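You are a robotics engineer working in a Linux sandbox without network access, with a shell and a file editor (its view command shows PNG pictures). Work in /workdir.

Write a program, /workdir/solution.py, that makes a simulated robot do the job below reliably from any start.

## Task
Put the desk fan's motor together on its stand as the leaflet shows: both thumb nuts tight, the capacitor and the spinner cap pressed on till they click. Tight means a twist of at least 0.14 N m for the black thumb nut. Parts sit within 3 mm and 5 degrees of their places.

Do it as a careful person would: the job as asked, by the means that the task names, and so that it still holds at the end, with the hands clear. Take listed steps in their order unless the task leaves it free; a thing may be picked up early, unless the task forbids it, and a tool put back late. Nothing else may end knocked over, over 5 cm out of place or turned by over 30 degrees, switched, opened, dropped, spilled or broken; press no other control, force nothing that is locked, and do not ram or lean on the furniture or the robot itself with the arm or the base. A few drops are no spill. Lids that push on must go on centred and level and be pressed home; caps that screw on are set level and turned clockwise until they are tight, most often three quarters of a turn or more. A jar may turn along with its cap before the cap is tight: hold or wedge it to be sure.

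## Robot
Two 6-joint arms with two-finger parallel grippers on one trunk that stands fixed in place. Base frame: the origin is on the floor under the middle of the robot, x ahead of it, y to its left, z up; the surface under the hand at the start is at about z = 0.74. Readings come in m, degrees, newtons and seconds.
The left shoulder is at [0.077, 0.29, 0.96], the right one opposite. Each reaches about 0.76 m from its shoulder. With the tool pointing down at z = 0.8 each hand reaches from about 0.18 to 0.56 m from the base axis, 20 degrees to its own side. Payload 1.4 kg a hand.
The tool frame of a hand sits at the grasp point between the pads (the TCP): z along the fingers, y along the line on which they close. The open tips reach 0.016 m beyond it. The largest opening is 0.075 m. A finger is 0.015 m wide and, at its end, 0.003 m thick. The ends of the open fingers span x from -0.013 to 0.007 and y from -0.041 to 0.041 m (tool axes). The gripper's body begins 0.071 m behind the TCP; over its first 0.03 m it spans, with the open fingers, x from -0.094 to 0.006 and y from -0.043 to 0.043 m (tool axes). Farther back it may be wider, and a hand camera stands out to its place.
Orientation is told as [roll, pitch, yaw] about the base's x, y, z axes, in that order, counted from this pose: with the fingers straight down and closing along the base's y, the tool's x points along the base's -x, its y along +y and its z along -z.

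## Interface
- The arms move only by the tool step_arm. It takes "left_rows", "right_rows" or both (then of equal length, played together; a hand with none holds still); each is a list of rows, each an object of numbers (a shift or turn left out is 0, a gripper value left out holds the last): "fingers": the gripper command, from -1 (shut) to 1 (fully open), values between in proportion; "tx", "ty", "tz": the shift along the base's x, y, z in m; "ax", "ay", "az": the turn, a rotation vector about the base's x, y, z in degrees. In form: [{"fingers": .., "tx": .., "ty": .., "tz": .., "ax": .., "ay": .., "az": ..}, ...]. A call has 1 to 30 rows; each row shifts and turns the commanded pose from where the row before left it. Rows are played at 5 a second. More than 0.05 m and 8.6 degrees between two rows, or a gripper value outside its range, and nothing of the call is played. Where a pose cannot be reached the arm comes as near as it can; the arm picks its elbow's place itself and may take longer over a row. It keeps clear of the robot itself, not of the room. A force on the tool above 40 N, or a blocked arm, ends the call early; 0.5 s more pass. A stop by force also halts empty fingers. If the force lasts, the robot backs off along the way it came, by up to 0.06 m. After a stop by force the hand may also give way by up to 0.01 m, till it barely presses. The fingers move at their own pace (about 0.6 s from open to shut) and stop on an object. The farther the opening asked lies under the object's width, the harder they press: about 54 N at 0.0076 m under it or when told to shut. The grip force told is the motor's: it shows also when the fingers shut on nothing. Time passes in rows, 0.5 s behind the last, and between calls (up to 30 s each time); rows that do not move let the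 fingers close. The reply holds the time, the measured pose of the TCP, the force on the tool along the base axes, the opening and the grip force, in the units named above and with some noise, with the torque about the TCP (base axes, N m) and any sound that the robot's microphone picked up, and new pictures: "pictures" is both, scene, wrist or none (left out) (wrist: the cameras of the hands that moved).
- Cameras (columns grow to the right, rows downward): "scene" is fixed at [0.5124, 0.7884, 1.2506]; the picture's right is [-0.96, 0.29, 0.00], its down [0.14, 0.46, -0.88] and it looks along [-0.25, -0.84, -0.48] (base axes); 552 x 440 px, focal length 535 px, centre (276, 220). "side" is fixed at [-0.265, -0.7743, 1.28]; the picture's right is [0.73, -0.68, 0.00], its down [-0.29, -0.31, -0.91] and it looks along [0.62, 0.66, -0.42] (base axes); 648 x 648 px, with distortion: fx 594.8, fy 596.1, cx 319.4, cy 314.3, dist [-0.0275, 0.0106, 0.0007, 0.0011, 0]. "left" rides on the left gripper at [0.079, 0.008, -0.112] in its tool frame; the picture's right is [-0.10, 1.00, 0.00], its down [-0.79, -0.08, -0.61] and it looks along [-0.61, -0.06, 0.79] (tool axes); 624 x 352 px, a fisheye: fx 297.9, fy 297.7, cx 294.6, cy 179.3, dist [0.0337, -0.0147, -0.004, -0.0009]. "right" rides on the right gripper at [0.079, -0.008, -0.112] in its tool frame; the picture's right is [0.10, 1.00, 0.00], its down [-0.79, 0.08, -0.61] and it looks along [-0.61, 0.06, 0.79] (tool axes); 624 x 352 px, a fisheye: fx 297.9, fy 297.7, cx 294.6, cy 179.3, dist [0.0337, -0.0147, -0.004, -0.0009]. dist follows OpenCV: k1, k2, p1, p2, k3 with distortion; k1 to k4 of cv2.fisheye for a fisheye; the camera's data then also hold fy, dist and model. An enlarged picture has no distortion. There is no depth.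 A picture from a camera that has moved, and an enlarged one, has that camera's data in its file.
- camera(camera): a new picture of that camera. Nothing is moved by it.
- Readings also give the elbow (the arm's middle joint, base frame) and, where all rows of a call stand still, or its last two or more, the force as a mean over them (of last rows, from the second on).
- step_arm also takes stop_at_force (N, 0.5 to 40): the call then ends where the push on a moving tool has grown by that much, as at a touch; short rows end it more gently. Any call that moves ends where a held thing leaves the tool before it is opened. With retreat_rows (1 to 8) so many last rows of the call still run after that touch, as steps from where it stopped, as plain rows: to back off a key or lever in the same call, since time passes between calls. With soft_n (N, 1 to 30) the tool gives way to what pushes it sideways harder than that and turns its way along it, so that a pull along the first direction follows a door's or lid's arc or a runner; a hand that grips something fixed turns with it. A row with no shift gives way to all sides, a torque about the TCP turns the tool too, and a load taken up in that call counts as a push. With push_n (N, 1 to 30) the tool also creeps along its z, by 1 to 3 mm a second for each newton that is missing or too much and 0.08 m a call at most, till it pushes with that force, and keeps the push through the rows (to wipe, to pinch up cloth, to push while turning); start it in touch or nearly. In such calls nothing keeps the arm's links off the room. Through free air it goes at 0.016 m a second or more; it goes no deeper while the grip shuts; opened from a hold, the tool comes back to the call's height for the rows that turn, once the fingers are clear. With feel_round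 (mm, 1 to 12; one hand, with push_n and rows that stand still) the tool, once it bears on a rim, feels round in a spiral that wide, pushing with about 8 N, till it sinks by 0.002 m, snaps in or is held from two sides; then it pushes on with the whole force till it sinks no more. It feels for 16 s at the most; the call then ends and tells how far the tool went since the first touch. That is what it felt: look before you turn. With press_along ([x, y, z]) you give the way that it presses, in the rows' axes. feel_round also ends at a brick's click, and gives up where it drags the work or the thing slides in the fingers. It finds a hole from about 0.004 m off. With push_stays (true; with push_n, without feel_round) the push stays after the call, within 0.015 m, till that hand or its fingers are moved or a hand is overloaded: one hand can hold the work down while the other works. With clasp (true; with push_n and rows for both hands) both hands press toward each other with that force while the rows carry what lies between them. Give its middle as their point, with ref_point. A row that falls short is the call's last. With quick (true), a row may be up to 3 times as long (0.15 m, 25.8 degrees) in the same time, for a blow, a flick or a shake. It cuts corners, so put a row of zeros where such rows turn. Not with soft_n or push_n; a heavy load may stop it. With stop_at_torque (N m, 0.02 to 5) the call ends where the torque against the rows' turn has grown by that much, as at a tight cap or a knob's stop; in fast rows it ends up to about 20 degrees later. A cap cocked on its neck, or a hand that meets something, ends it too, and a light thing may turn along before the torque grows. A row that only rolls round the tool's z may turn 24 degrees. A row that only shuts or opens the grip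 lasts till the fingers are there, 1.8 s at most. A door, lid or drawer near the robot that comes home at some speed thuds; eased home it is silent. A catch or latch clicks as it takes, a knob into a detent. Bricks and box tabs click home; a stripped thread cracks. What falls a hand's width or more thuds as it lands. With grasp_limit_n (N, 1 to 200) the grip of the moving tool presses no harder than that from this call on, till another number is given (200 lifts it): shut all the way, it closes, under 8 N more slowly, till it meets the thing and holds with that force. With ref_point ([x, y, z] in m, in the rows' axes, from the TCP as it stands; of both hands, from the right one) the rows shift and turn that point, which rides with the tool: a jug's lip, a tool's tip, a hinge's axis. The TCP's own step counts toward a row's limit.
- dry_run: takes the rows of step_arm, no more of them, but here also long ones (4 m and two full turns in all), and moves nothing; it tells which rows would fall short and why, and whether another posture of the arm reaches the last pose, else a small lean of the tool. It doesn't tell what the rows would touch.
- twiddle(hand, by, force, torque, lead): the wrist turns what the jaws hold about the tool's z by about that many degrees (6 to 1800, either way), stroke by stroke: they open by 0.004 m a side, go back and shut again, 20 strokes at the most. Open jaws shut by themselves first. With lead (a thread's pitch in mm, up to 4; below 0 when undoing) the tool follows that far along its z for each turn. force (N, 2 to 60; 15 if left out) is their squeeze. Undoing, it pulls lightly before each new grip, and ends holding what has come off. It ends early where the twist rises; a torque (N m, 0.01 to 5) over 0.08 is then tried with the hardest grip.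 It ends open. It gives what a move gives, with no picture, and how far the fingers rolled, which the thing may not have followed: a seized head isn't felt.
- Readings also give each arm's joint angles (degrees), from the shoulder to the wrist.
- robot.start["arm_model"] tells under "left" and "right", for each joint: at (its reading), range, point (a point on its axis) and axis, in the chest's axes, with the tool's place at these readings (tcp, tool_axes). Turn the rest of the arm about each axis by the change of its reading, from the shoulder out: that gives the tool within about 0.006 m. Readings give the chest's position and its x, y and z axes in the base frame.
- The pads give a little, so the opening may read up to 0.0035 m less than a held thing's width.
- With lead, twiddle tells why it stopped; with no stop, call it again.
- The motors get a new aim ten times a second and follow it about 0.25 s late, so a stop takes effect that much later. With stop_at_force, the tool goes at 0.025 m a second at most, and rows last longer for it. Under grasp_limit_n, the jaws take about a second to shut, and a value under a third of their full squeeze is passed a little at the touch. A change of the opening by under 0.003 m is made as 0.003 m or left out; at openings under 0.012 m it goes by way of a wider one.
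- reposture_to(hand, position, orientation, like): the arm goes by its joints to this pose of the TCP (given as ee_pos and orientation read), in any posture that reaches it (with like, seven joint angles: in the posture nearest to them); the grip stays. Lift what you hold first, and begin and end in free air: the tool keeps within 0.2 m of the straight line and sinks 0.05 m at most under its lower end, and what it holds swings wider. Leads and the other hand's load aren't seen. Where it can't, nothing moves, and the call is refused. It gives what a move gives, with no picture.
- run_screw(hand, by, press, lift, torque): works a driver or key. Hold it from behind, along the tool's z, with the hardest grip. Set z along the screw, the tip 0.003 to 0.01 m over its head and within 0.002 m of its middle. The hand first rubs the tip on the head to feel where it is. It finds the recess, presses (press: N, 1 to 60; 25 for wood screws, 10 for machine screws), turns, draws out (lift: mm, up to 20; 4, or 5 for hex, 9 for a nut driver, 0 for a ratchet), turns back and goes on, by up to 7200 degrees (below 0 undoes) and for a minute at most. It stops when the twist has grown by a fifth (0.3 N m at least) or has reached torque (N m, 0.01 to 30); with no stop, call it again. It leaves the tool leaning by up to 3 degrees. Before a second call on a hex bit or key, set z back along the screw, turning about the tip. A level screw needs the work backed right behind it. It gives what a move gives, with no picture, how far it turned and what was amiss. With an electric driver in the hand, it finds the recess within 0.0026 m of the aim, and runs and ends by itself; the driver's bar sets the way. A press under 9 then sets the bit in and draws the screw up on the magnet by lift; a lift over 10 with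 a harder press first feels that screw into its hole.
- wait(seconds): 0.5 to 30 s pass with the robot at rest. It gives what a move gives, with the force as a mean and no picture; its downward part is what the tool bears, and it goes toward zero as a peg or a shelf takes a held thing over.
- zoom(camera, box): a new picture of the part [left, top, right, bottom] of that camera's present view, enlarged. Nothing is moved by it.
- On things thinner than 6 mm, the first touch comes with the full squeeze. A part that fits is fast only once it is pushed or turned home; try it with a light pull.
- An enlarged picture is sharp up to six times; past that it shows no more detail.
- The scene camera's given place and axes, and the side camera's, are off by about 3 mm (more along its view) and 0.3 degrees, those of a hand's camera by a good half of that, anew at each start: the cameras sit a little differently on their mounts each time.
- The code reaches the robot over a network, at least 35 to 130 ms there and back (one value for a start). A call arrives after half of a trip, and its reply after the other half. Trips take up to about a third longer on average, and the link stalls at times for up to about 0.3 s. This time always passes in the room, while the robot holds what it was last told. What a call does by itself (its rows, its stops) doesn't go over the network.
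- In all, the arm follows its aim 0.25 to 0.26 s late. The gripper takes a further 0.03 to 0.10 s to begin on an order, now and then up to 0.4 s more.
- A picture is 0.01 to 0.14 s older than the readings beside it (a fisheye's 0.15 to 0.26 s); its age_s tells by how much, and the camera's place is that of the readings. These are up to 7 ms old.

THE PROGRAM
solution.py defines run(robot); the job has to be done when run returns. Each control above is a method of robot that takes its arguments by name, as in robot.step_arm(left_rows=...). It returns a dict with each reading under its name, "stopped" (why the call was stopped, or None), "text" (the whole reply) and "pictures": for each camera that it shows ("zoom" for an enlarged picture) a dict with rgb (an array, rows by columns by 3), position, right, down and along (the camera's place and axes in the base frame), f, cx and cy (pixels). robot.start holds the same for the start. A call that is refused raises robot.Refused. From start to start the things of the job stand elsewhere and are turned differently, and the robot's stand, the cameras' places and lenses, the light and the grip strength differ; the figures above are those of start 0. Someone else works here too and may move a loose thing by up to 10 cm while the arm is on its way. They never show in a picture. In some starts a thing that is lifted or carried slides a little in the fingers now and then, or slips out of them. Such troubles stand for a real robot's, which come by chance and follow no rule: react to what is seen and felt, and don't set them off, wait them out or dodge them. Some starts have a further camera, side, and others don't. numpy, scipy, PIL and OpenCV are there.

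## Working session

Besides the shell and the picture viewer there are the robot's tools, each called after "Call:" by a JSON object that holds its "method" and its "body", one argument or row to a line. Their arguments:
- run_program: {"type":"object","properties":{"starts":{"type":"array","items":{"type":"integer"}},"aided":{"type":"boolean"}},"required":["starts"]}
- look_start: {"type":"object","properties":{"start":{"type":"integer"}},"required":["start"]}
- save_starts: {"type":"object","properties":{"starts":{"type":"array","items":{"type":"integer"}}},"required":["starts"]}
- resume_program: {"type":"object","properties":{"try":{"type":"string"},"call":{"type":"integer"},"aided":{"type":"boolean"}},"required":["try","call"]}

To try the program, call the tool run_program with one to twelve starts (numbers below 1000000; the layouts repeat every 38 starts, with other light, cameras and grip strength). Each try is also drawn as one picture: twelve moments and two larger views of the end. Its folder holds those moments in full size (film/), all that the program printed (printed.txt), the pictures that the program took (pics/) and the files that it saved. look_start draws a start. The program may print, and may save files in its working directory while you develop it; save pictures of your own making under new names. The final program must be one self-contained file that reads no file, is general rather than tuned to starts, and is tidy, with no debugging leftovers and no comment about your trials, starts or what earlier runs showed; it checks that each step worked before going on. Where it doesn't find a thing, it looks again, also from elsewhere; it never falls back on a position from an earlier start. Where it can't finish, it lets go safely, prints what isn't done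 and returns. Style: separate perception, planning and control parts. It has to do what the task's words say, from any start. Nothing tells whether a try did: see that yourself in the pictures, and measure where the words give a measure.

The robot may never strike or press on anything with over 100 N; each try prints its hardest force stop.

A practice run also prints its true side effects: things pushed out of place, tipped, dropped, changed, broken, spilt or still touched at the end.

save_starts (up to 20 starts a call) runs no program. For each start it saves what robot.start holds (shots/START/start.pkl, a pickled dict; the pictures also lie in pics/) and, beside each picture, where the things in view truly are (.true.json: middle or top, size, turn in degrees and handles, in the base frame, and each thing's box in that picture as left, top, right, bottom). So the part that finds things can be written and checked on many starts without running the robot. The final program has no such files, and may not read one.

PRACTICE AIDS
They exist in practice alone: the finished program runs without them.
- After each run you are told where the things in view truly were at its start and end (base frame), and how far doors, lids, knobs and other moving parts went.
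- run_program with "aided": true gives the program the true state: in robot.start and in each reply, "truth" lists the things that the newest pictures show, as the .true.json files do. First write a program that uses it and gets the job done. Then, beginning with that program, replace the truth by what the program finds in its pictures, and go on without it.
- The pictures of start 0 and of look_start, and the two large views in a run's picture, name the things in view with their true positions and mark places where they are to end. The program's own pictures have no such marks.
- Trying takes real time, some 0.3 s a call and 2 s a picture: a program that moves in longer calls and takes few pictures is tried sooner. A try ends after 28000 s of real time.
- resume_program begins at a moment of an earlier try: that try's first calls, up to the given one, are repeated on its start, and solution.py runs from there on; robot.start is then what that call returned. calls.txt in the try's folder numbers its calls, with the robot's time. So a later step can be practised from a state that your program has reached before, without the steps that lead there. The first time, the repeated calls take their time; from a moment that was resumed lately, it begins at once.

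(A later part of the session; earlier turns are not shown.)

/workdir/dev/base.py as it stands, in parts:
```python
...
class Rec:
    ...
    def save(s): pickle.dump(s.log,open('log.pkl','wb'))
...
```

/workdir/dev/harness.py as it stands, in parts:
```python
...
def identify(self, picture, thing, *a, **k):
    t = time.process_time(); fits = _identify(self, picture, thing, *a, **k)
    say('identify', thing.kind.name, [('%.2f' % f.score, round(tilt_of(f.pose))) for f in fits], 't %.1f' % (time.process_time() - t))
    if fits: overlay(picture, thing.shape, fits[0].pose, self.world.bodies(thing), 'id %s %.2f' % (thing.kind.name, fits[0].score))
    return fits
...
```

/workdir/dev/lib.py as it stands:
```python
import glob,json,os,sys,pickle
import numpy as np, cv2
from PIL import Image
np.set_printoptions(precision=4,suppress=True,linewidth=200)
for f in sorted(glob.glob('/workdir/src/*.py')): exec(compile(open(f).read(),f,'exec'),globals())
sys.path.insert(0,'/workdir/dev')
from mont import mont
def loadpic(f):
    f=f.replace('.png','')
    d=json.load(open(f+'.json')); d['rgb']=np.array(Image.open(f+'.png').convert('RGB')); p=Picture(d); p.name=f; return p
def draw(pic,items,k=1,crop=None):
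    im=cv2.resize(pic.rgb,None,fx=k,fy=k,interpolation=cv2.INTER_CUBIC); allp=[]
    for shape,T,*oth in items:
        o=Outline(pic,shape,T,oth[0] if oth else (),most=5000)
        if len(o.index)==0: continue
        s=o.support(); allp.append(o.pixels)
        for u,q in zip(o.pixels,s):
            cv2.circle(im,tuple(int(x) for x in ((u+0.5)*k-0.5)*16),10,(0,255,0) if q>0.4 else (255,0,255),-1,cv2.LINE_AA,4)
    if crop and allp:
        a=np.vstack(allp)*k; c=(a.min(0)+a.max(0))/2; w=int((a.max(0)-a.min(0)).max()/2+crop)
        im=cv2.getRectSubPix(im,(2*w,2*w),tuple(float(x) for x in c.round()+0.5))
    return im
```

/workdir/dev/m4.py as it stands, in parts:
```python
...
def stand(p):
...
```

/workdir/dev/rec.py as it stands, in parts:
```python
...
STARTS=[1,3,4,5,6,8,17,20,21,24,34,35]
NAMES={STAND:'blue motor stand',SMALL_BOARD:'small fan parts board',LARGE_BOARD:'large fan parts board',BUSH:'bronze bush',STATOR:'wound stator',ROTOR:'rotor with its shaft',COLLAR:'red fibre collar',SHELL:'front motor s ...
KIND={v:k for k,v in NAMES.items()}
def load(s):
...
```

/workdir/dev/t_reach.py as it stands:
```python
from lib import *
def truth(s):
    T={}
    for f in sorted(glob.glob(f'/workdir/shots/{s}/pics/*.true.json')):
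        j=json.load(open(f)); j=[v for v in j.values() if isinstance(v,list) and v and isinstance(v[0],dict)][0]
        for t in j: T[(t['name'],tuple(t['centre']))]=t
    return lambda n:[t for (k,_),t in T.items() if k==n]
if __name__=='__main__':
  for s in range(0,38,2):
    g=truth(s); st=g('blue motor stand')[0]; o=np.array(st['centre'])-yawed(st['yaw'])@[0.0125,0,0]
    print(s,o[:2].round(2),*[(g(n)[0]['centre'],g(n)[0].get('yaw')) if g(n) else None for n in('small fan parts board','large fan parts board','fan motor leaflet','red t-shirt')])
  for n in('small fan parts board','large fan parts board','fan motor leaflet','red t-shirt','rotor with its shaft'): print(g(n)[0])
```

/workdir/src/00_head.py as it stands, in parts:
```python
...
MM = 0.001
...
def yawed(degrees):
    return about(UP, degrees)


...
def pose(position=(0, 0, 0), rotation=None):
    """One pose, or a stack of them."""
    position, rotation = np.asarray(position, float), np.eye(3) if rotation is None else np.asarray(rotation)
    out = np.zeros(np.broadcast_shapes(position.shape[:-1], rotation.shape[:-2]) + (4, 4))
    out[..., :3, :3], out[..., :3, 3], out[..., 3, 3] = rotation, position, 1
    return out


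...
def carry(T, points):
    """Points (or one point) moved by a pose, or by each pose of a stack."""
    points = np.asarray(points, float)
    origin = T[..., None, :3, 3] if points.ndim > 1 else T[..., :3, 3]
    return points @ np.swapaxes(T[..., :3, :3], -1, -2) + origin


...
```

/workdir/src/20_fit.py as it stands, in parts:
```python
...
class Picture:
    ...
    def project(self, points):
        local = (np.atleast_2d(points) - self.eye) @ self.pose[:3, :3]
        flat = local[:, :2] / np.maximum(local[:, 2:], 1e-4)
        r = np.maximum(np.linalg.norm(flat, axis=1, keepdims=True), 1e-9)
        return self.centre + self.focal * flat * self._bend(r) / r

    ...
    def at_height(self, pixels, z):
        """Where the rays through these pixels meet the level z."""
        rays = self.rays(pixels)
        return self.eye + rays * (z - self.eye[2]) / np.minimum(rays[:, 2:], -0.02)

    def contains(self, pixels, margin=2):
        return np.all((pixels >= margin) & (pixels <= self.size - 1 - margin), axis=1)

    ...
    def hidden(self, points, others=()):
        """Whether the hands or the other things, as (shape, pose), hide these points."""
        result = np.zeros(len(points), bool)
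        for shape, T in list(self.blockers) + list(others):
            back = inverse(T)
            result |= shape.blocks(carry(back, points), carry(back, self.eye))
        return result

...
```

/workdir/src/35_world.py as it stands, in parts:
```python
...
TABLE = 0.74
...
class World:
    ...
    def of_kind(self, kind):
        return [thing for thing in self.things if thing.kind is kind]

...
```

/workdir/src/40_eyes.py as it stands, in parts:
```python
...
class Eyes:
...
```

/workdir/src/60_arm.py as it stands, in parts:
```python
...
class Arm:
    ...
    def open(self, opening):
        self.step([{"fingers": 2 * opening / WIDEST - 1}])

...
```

View /workdir/v/a.png

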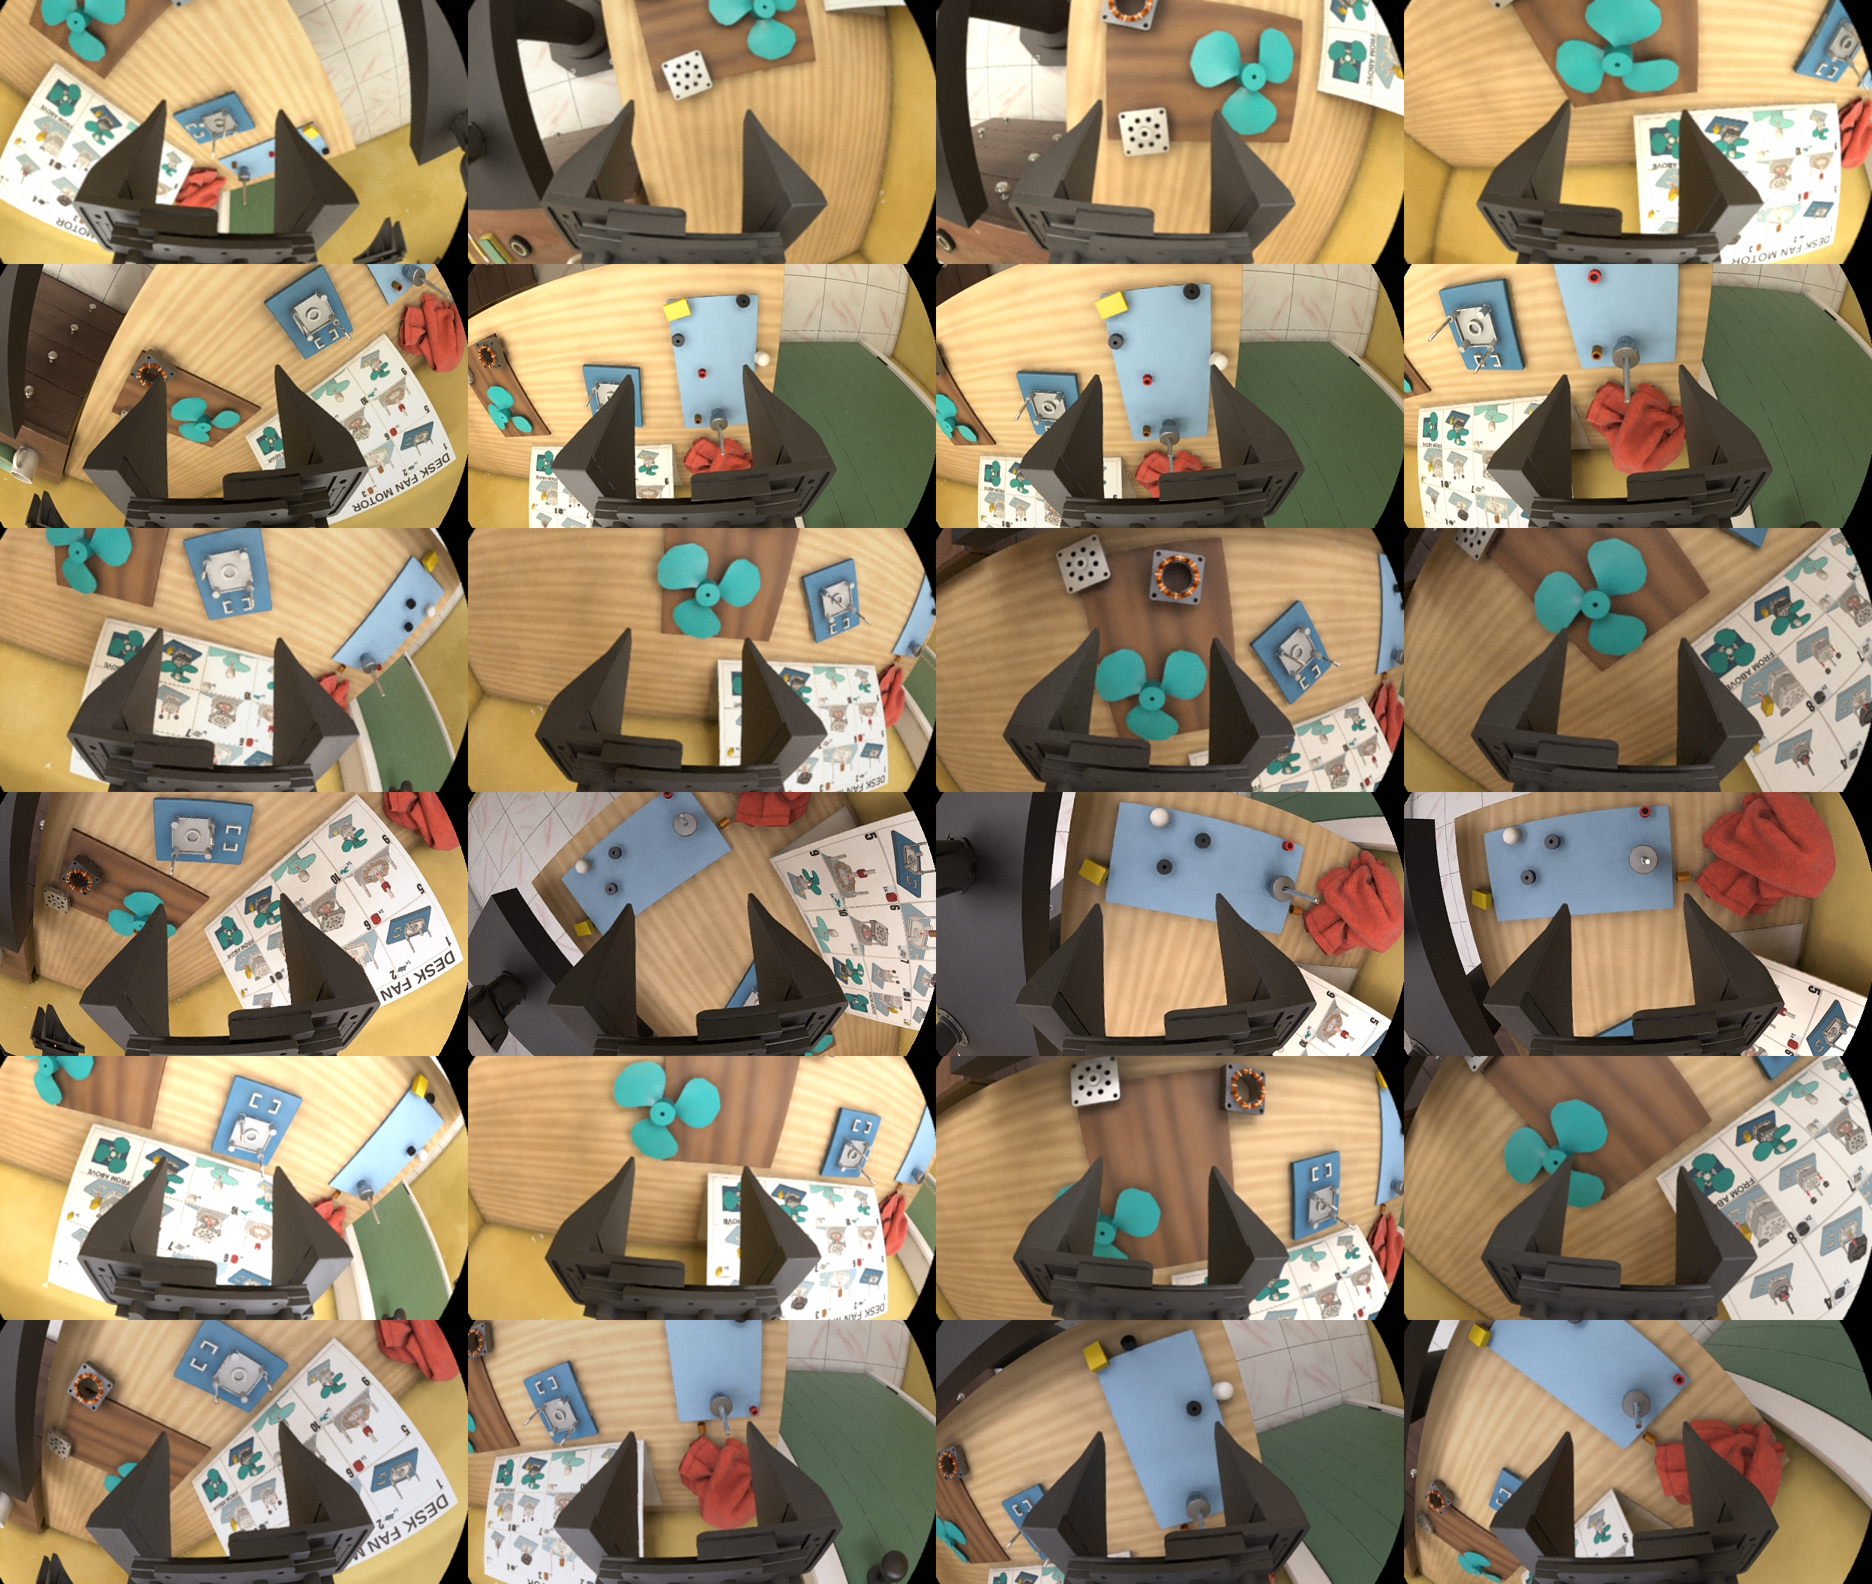

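```bash
cd /workdir; cat > dev/c2.py <<'E'
from rec import *
def sil(p,shape,T):
    m=np.zeros(p.rgb.shape[:2],np.uint8)
    for s in shape.solids: cv2.fillConvexPoly(m,cv2.convexHull(p.project(carry(T,s.corners)).round().astype(np.int32)),1)
    return m
out=[]
for s in STARTS:
    w,rec,truth,d=load(s); e=Eyes(None,w); e.aligned=lambda p:p
    fits={}
    for r in rec:
        if r['tag']!='zoom': continue
        t=r['what']; kind=KIND[t['name']]; th=w.of_kind(kind)[0]; p=r['pic']
        f=e.identify(p,th,np.array(t['centre']),8*MM)
        if f: 
            f=f[0]; out.append((s,kind.name,rec.index(r),f.pose,f.score,f.share))
pickle.dump(out,open('/workdir/dev/fits.pkl','wb'))
print(len(out),[(s,k,round(sc,2),round(sh,2)) for s,k,i,T,sc,sh in out if sc<0.6])
E
time python3 dev/c2.py
```

```text
Traceback (most recent call last):
  File "/workdir/dev/c2.py", line 15, in <module>
    f=f[0]; out.append((s,kind.name,rec.index(r),f.pose,f.score,f.share))
                                    ~~~~~~~~~^^^
ValueError: The truth value of an array with more than one element is ambiguous. Use a.any() or a.all()

real	0m6.154s
user	0m6.147s
sys	0m0.233s
```

```bash
cd /workdir; sed -i 's/for r in rec:/for i,r in enumerate(rec):/; s/rec.index(r)/i/' dev/c2.py; time python3 dev/c2.py; python3 - <<'E'
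import sys; sys.path.insert(0,'/workdir/dev')
from rec import *
w,rec,truth,d=load(4)
for t in truth: print(t)
E
```

```text
120 [(1, 'spinner cap', 0.55, np.float64(0.16)), (3, 'fan blade', 0.58, np.float64(1.0)), (21, 'bush', 0.43, np.float64(1.0))]
{'name': 'blue motor stand', 'centre': [0.541, -0.004, 0.783], 'size': [0.145, 0.11, 0.086], 'yaw': -84.0, 'tilt': 0, 'foot_top_z': [0.74, 0.826]}
{'name': 'bronze bush', 'centre': [0.485, 0.289, 0.756], 'size': [0.014, 0.014, 0.016], 'yaw': 149.0, 'tilt': 0, 'foot_top_z': [0.748, 0.764]}
{'name': 'wound stator', 'centre': [0.4, -0.127, 0.765], 'size': [0.062, 0.062, 0.034], 'yaw': 79.0, 'tilt': 0, 'foot_top_z': [0.748, 0.782]}
{'name': 'rotor with its shaft', 'centre': [0.605, 0.325, 0.804], 'size': [0.034, 0.034, 0.105], 'yaw': -90.0, 'tilt': 0, 'foot_top_z': [0.752, 0.857]}
{'name': 'red fibre collar', 'centre': [0.575, 0.38, 0.753], 'size': [0.014, 0.014, 0.011], 'yaw': 79.0, 'tilt': 0, 'foot_top_z': [0.748, 0.759]}
{'name': 'front motor shell', 'centre': [0.39, -0.313, 0.756], 'size': [0.062, 0.062, 0.021], 'yaw': 30.0, 'tilt': 9, 'foot_top_z': [0.74, 0.772]}
{'name': 'teal fan blade', 'centre': [0.568, -0.304, 0.761], 'size': [0.153, 0.158, 0.026], 'yaw': -177.0, 'tilt': 0, 'foot_top_z': [0.748, 0.774]}
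{'name': 'black thumb nut', 'centre': [0.5, 0.377, 0.754], 'size': [0.02, 0.02, 0.013], 'yaw': -17.0, 'tilt': 0, 'foot_top_z': [0.748, 0.761]}
{'name': 'black thumb nut', 'centre': [0.445, 0.243, 0.749], 'size': [0.02, 0.02, 0.013], 'yaw': -179.0, 'tilt': 90, 'foot_top_z': [0.736, 0.762]}
{'name': 'yellow run capacitor', 'centre': [0.399, 0.316, 0.755], 'size': [0.014, 0.036, 0.025], 'yaw': 10.0, 'tilt': 90, 'foot_top_z': [0.748, 0.762]}
{'name': 'white spinner cap', 'centre': [0.327, 0.398, 0.752], 'size': [0.024, 0.024, 0.021], 'yaw': -2.0, 'tilt': 86, 'foot_top_z': [0.735, 0.768]}
{'name': 'large fan parts board', 'centre': [0.506, -0.213, 0.744], 'size': [0.2, 0.29, 0.008], 'yaw': -93.0, 'tilt': 0, 'foot_top_z': [0.74, 0.748]}
{'name': 'small fan parts board', 'centre': [0.51, 0.325, 0.752], 'size': [0.14, 0.27, 0.024], 'yaw': -90.0, 'tilt': 0, 'foot_top_z': [0.74, 0.764]}
{'name': 'mug', 'centre': [0.17, -0.61, 0.847], 'size': [0.116, 0.078, 0.095], 'yaw': 110.0, 'tilt': 0, 'foot_top_z': [0.8, 0.895], 'handles': [[0.152, -0.56, 0.855]]}
{'name': 'fan motor leaflet', 'centre': [0.793, -0.042, 0.873], 'size': [0.42, 0.193, 0.265], 'yaw': -90.0, 'tilt': 0, 'foot_top_z': [0.74, 1.005]}
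{'name': 'insulating tape', 'centre': [-0.03, -0.57, 0.809], 'size': [0.062, 0.062, 0.019], 'yaw': 90.0, 'tilt': 0, 'foot_top_z': [0.8, 0.819]}
{'name': 'green water bowl', 'centre': [0.08, -0.73, 0.828], 'size': [0.156, 0.152, 0.056], 'yaw': 90.0, 'tilt': 0, 'foot_top_z': [0.8, 0.856]}
{'name': 'red t-shirt', 'centre': [0.791, 0.339, 0.772], 'corners': [[0.674, 0.292, 0.748], [0.747, 0.24, 0.742], [0.891, 0.41, 0.743], [0.842, 0.44, 0.744]], 'top_z': 0.851, 'own_corners': [[0.787, 0.418, 0.741], [0.795, 0.346, 0.741], [0.693, 0.29, 0.741], [0.868, 0.394, 0.741]], 'lies_open': 0.2, 'neck': [0.769, 0.255, 0.745]}
real	3m35.714s
user	3m30.820s
sys	0m1.948s
```

```bash
cd /workdir; cat > dev/c3.py <<'E'
from rec import *
import collections
def sil(p,shape,T):
    m=np.zeros(p.rgb.shape[:2],np.uint8)
    for s in shape.solids: cv2.fillConvexPoly(m,cv2.convexHull(p.project(carry(T,s.corners)).round().astype(np.int32)),1)
    return m
fits=pickle.load(open('/workdir/dev/fits.pkl','rb')); D=collections.defaultdict(list); rng=np.random.default_rng(0)
K={k.name:k for k in NAMES}
for s in STARTS:
    w,rec,truth,d=load(s)
    for s_,k,i,T,sc,sh in fits:
        if s_!=s or sc<.58 or sh<.8: continue
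        p=rec[i]['pic']; m=cv2.erode(sil(p,K[k].shape,T),np.ones((9,9),np.uint8)); px=cv2.GaussianBlur(p.rgb,(0,0),2)[m>0]
        D[k].append((s,px[rng.integers(len(px),size=300)]))
    for r in rec:
        if r['tag']=='zoom': continue
        p=r['pic']; B=w.boards
        zones={'small':(B[0].pose,(.125,.06),.008),'large':(B[1].pose,(.135,.09),.008),'stand':(w.stand.pose@pose((-.045,0,0)),(.008,.045),.014),'table':(pose(((B[0].pose[0,3]-.13),0,TABLE)),(.03,.1),0),'shirt':(pose(B[0].pose[:3,3]+(.27,0,.04)),(.03,.03),0)}
        for n,(T,h,z) in zones.items():
            P=carry(T,np.c_[rng.uniform(-1,1,(100,2))*h,np.full(100,z)]); u=p.project(P); ok=p.contains(u)&~p.hidden(P)
            if ok.sum()>50: u=u[ok].astype(int); px=p.rgb[u[:,1],u[:,0]]; D[n].append((s,np.median(px,0)[None]))
pickle.dump(D,open('/workdir/dev/col.pkl','wb'))
for k,v in D.items():
    px=np.vstack([x for s,x in v]).astype(np.float32)/255; hsv=cv2.cvtColor(px[None],cv2.COLOR_RGB2HSV)[0]; hsv[:,0]=(hsv[:,0]+60)%360-60
    q=np.percentile(hsv,[2,10,50,90,98],axis=0)
    print('%-12s n%3d'%(k,len(v)),'H',q[:,0].round(),'S',q[:,1].round(2),'V',q[:,2].round(2))
im=np.full((800,1100,3),255,np.uint8)
cols=dict(zip(D,[(230,25,75),(60,180,75),(200,180,0),(0,130,200),(245,130,48),(145,30,180),(70,200,200),(240,50,230),(0,0,0),(128,128,0),(0,0,128),(128,0,0),(128,128,128),(0,100,0)]))
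for j,(k,v) in enumerate(D.items()):
    px=np.vstack([x[:60] for s,x in v]).astype(float); px=px[px.max(1)>25]+4
    a,b=np.log(px[:,0]/px[:,1]),np.log(px[:,2]/px[:,1])
    for x,y in zip(a,b): cv2.circle(im,(int(500+x*330),int(200-y*330)),1,cols[k],-1)
    cv2.putText(im,k,(5,400+j*24),0,.7,cols[k],2)
for x in np.arange(-1.5,2,.5): cv2.line(im,(int(500+x*330),0),(int(500+x*330),800),(200,200,200))
for y in np.arange(-1.5,1,.5): cv2.line(im,(0,int(200-y*330)),(1100,int(200-y*330)),(200,200,200))
Image.fromarray(im).save('/workdir/v/a.png')
E
python3 dev/c3.py
```

```text
stator       n  7 H [-45.  11.  28.  40. 192.] S [0.01 0.03 0.37 0.87 0.96] V [0.1  0.19 0.38 0.68 0.9 ]
shell        n 11 H [ 12.  27.  36.  60. 240.] S [0.01 0.04 0.16 0.45 0.73] V [0.05 0.25 0.71 0.89 0.98]
fan blade    n 10 H [166. 170. 176. 180. 182.] S [0.37 0.47 0.6  0.66 0.68] V [0.36 0.5  0.71 0.84 0.88]
thumb nut    n 21 H [-60.  20. 208. 260. 280.] S [0.01 0.02 0.06 0.34 0.49] V [0.05 0.11 0.22 0.35 0.4 ]
capacitor    n 12 H [42. 46. 48. 52. 54.] S [0.29 0.59 0.73 0.81 0.89] V [0.4  0.55 0.87 0.98 1.  ]
bush         n 11 H [ 26.  28.  32.  39. 204.] S [0.13 0.4  0.73 0.81 0.86] V [0.09 0.19 0.52 0.84 0.88]
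rotor        n 12 H [ -7.  15.  40. 210. 250.] S [0.01 0.02 0.08 0.27 0.36] V [0.36 0.43 0.58 0.75 0.9 ]
collar       n  2 H [ -9.  -1.   2.   6. 247.] S [0.17 0.48 0.66 0.78 0.81] V [0.2  0.28 0.67 0.89 0.91]
small        n 61 H [196. 198. 206. 209. 212.] S [0.19 0.21 0.25 0.29 0.31] V [0.62 0.65 0.79 0.97 1.  ]
stand        n 67 H [ 75. 198. 203. 206. 208.] S [0.16 0.31 0.42 0.47 0.49] V [0.26 0.51 0.61 0.74 0.79]
large        n 61 H [ 25.  27.  33.  68. 159.] S [0.24 0.3  0.42 0.5  0.55] V [0.37 0.41 0.48 0.61 0.69]
shirt        n 60 H [ 6.  6.  7.  9. 33.] S [0.17 0.61 0.67 0.7  0.71] V [0.25 0.52 0.66 0.82 0.88]
table        n 33 H [32. 32. 35. 43. 54.] S [0.26 0.3  0.38 0.41 0.42] V [0.64 0.71 0.89 1.   1.  ]
spinner cap  n  8 H [ 12.  25.  41.  60. 168.] S [0.01 0.03 0.09 0.16 0.22] V [0.47 0.58 0.82 0.97 1.  ]
```

View /workdir/v/a.png

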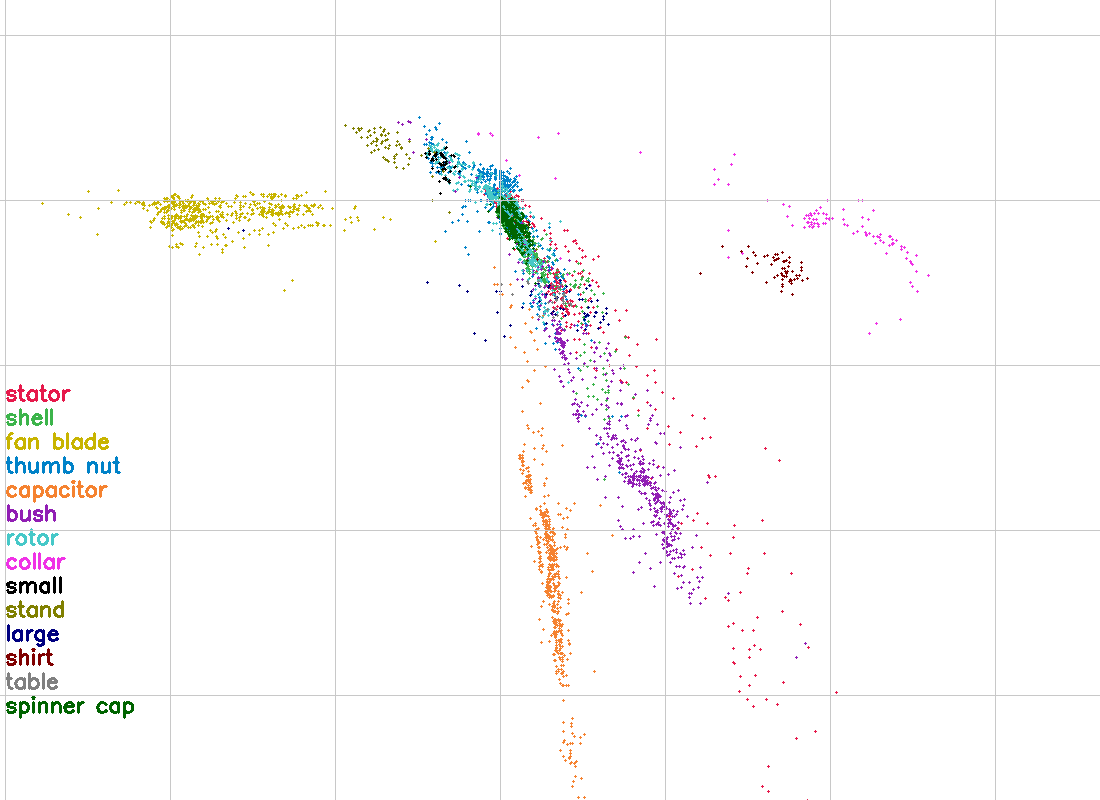

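```bash
cd /workdir; cat > dev/c4.py <<'E'
from rec import *
import collections
def sil(p,shape,T):
    m=np.zeros(p.rgb.shape[:2],np.uint8)
    for s in shape.solids: cv2.fillConvexPoly(m,cv2.convexHull(p.project(carry(T,s.corners)).round().astype(np.int32)),1)
    return m
def feats(p):
    logs=np.log(cv2.GaussianBlur(p.rgb.astype(np.float32),(0,0),0.8)+8)
    a,b,l=logs[...,0]-logs[...,1],logs[...,2]-logs[...,1],logs[...,1]
    wood=(np.abs(a-.15)<.1)&(np.abs(b+.3)<.12)
    return np.dstack([a,b,l-np.percentile(l[wood],85)])
fits=pickle.load(open('/workdir/dev/fits.pkl','rb')); D=collections.defaultdict(list); rng=np.random.default_rng(0)
K={k.name:k for k in NAMES}; ratio=[]
for s in STARTS:
    w,rec,truth,d=load(s)
    for s_,k,i,T,sc,sh in fits:
        if s_!=s or sc<.58 or sh<.7: continue
        p=[r for r in rec[:i] if r['tag']!='zoom'][-1]['pic']; m=cv2.erode(sil(p,K[k].shape,T),np.ones((3,3),np.uint8)); px=feats(p)[m>0]
        if len(px)<5: continue
        D[k].append(px[rng.integers(len(px),size=200)])
        z=rec[i]['pic']; P=z.at_height(rng.uniform(.1,.9,(200,2))*z.size,.75); u,v=z.project(P).astype(int),p.project(P).astype(int); ok=p.contains(v)
        ratio.append(z.rgb[u[ok,1],u[ok,0]].mean()/p.rgb[v[ok,1],v[ok,0]].mean())
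    for r in rec:
        if r['tag']=='zoom': continue
        p=r['pic']; B=w.boards; F=feats(p)
        zones={'small':(B[0].pose,(.125,.06),.008),'large':(B[1].pose,(.135,.09),.008),'stand':(w.stand.pose@pose((-.045,0,0)),(.008,.045),.014),'table':(pose(((B[0].pose[0,3]-.13),B[0].pose[1,3]-.25,TABLE)),(.03,.1),0),'table2':(pose(((B[0].pose[0,3]),B[0].pose[1,3]-.1,TABLE)),(.13,.01),0),'shirt':(pose(B[0].pose[:3,3]+(.27,0,.04)),(.03,.03),0)}
        for n,(T,h,z) in zones.items():
            P=carry(T,np.c_[rng.uniform(-1,1,(100,2))*h,np.full(100,z)]); u=p.project(P); ok=p.contains(u)&~p.hidden(P)
            if ok.sum()>50: u=u[ok].astype(int); px=F[u[:,1],u[:,0]]; D[n].append(px[np.linalg.norm((px-np.median(px,0))*(1,1,.3),axis=1)<.15])
print('zoom/wide',np.percentile(ratio,[2,10,50,90,98]))
for k,v in D.items():
    q=np.percentile(np.vstack(v),[3,15,50,85,97],axis=0)
    print('%-12s n%3d'%(k,len(v)),'a',q[:,0].round(2),'b',q[:,1].round(2),'l',q[:,2].round(2))
E
python3 dev/c4.py; python3 - <<'E'
import sys; sys.path.insert(0,'/workdir/dev')
from t_reach import *
for s in range(38):
    g=truth(s); st=g('blue motor stand')[0]; o=np.array(st['centre'])-yawed(st['yaw'])@[0.0125,0,0]; b=np.array(g('small fan parts board')[0]['centre']); l=g('fan motor leaflet')
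    if l: l=l[0]; print(s,'b',b[:2],g('small fan parts board')[0]['yaw'],'L',(np.array(g('large fan parts board')[0]['centre'])-b)[:2].round(2),'leaf',(np.array(l['centre'])-b)[:2].round(3),l['yaw'],'st',(o-b)[:2].round(2),end=' | ' if s%2==0 else '\n')
E
```

```text
zoom/wide [0.8281 0.8994 1.0427 1.2554 1.4372]
stator       n  8 a [-0.01  0.04  0.19  0.43  0.68] b [-0.94 -0.45 -0.19 -0.03  0.02] l [-1.67 -1.35 -0.77 -0.34 -0.1 ]
shell        n 11 a [-0.    0.01  0.06  0.11  0.19] b [-0.24 -0.17 -0.09 -0.03  0.02] l [-1.56 -0.63 -0.1   0.17  0.31]
fan blade    n 11 a [-1.05 -0.96 -0.85 -0.63 -0.37] b [-0.12 -0.08 -0.04 -0.01  0.01] l [-0.65 -0.26 -0.08  0.07  0.15]
thumb nut    n 22 a [-0.15 -0.07  0.    0.08  0.18] b [-0.29 -0.1   0.03  0.09  0.13] l [-2.08 -1.58 -1.16 -0.83 -0.69]
capacitor    n 12 a [0.04 0.06 0.14 0.18 0.23] b [-1.4  -1.24 -0.99 -0.71 -0.44] l [-0.69 -0.4   0.04  0.11  0.18]
bush         n 11 a [0.05 0.21 0.37 0.5  0.58] b [-1.08 -0.88 -0.61 -0.32 -0.08] l [-1.88 -1.14 -0.74 -0.38 -0.17]
rotor        n 12 a [-0.17 -0.05  0.01  0.06  0.1 ] b [-0.18 -0.1  -0.01  0.04  0.13] l [-0.76 -0.62 -0.36 -0.1   0.09]
collar       n 12 a [0.32 0.54 0.79 1.03 1.3 ] b [-0.21 -0.12 -0.02  0.06  0.14] l [-2.11 -1.61 -1.12 -0.84 -0.65]
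small        n 60 a [-0.22 -0.2  -0.17 -0.15 -0.13] b [0.04 0.08 0.12 0.14 0.15] l [-0.34 -0.17 -0.05  0.03  0.09]
large        n 61 a [0.22 0.25 0.3  0.33 0.35] b [-0.4  -0.36 -0.31 -0.25 -0.21] l [-0.89 -0.76 -0.6  -0.46 -0.33]
stand        n 67 a [-0.44 -0.4  -0.33 -0.25 -0.02] b [-0.04  0.1   0.17  0.21  0.23] l [-0.7  -0.46 -0.36 -0.27 -0.19]
table2       n 62 a [0.04 0.1  0.16 0.19 0.21] b [-0.35 -0.32 -0.28 -0.25 -0.23] l [-0.2  -0.1  -0.03  0.03  0.08]
table        n 37 a [0.   0.1  0.17 0.19 0.22] b [-0.35 -0.32 -0.29 -0.25 -0.22] l [-0.31 -0.12 -0.01  0.06  0.12]
shirt        n 60 a [0.51 0.73 0.83 0.87 0.91] b [-0.27 -0.23 -0.2  -0.15 -0.09] l [-1.27 -1.13 -0.89 -0.71 -0.61]
spinner cap  n 10 a [-0.01  0.01  0.04  0.07  0.1 ] b [-0.19 -0.12 -0.07 -0.03 -0.01] l [-0.48 -0.25  0.01  0.19  0.34]
0 b [0.36  0.225] -90.0 L [ 0.01 -0.56] leaf [ 0.291 -0.343] -91.0 st [ 0.04 -0.25] | 1 b [0.381 0.325] -87.0 L [-0.02 -0.56] leaf [ 0.255 -0.322] -92.0 st [ 0.03 -0.23]
2 b [0.41  0.225] -90.0 L [ 0.01 -0.54] leaf [ 0.284 -0.326] -92.0 st [ 0.04 -0.31] | 5 b [0.361 0.33 ] -90.0 L [-0.   -0.55] leaf [ 0.287 -0.333] -90.0 st [ 0.02 -0.21]
6 b [0.36  0.325] -90.0 L [ 0.   -0.55] leaf [ 0.284 -0.321] -88.0 st [ 0.03 -0.34] | 8 b [0.366 0.181] -89.0 L [ 0.01 -0.56] leaf [ 0.282 -0.368] -90.0 st [-0.03 -0.34] | 12 b [0.366 0.274] -94.0 L [ 0.01 -0.58] leaf [ 0.271 -0.337] -89.0 st [ 0.03 -0.19] | 15 b [0.41  0.175] -90.0 L [ 0.01 -0.57] leaf [ 0.283 -0.34 ] -90.0 st [ 0.05 -0.33]
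19 b [0.41  0.325] -90.0 L [ 0.   -0.55] leaf [ 0.289 -0.363] -89.0 st [ 0.05 -0.25]
20 b [0.36  0.325] -90.0 L [ 0.   -0.55] leaf [ 0.262 -0.35 ] -90.0 st [ 0.08 -0.28] | 26 b [0.41  0.275] -90.0 L [ 0.   -0.55] leaf [ 0.285 -0.313] -88.0 st [ 0.06 -0.23] | 31 b [0.415 0.319] -87.0 L [ 0.   -0.54] leaf [ 0.271 -0.335] -89.0 st [ 0.02 -0.27]
34 b [0.36  0.275] -90.0 L [-0.01 -0.54] leaf [ 0.291 -0.324] -90.0 st [ 0.07 -0.29] | 
```

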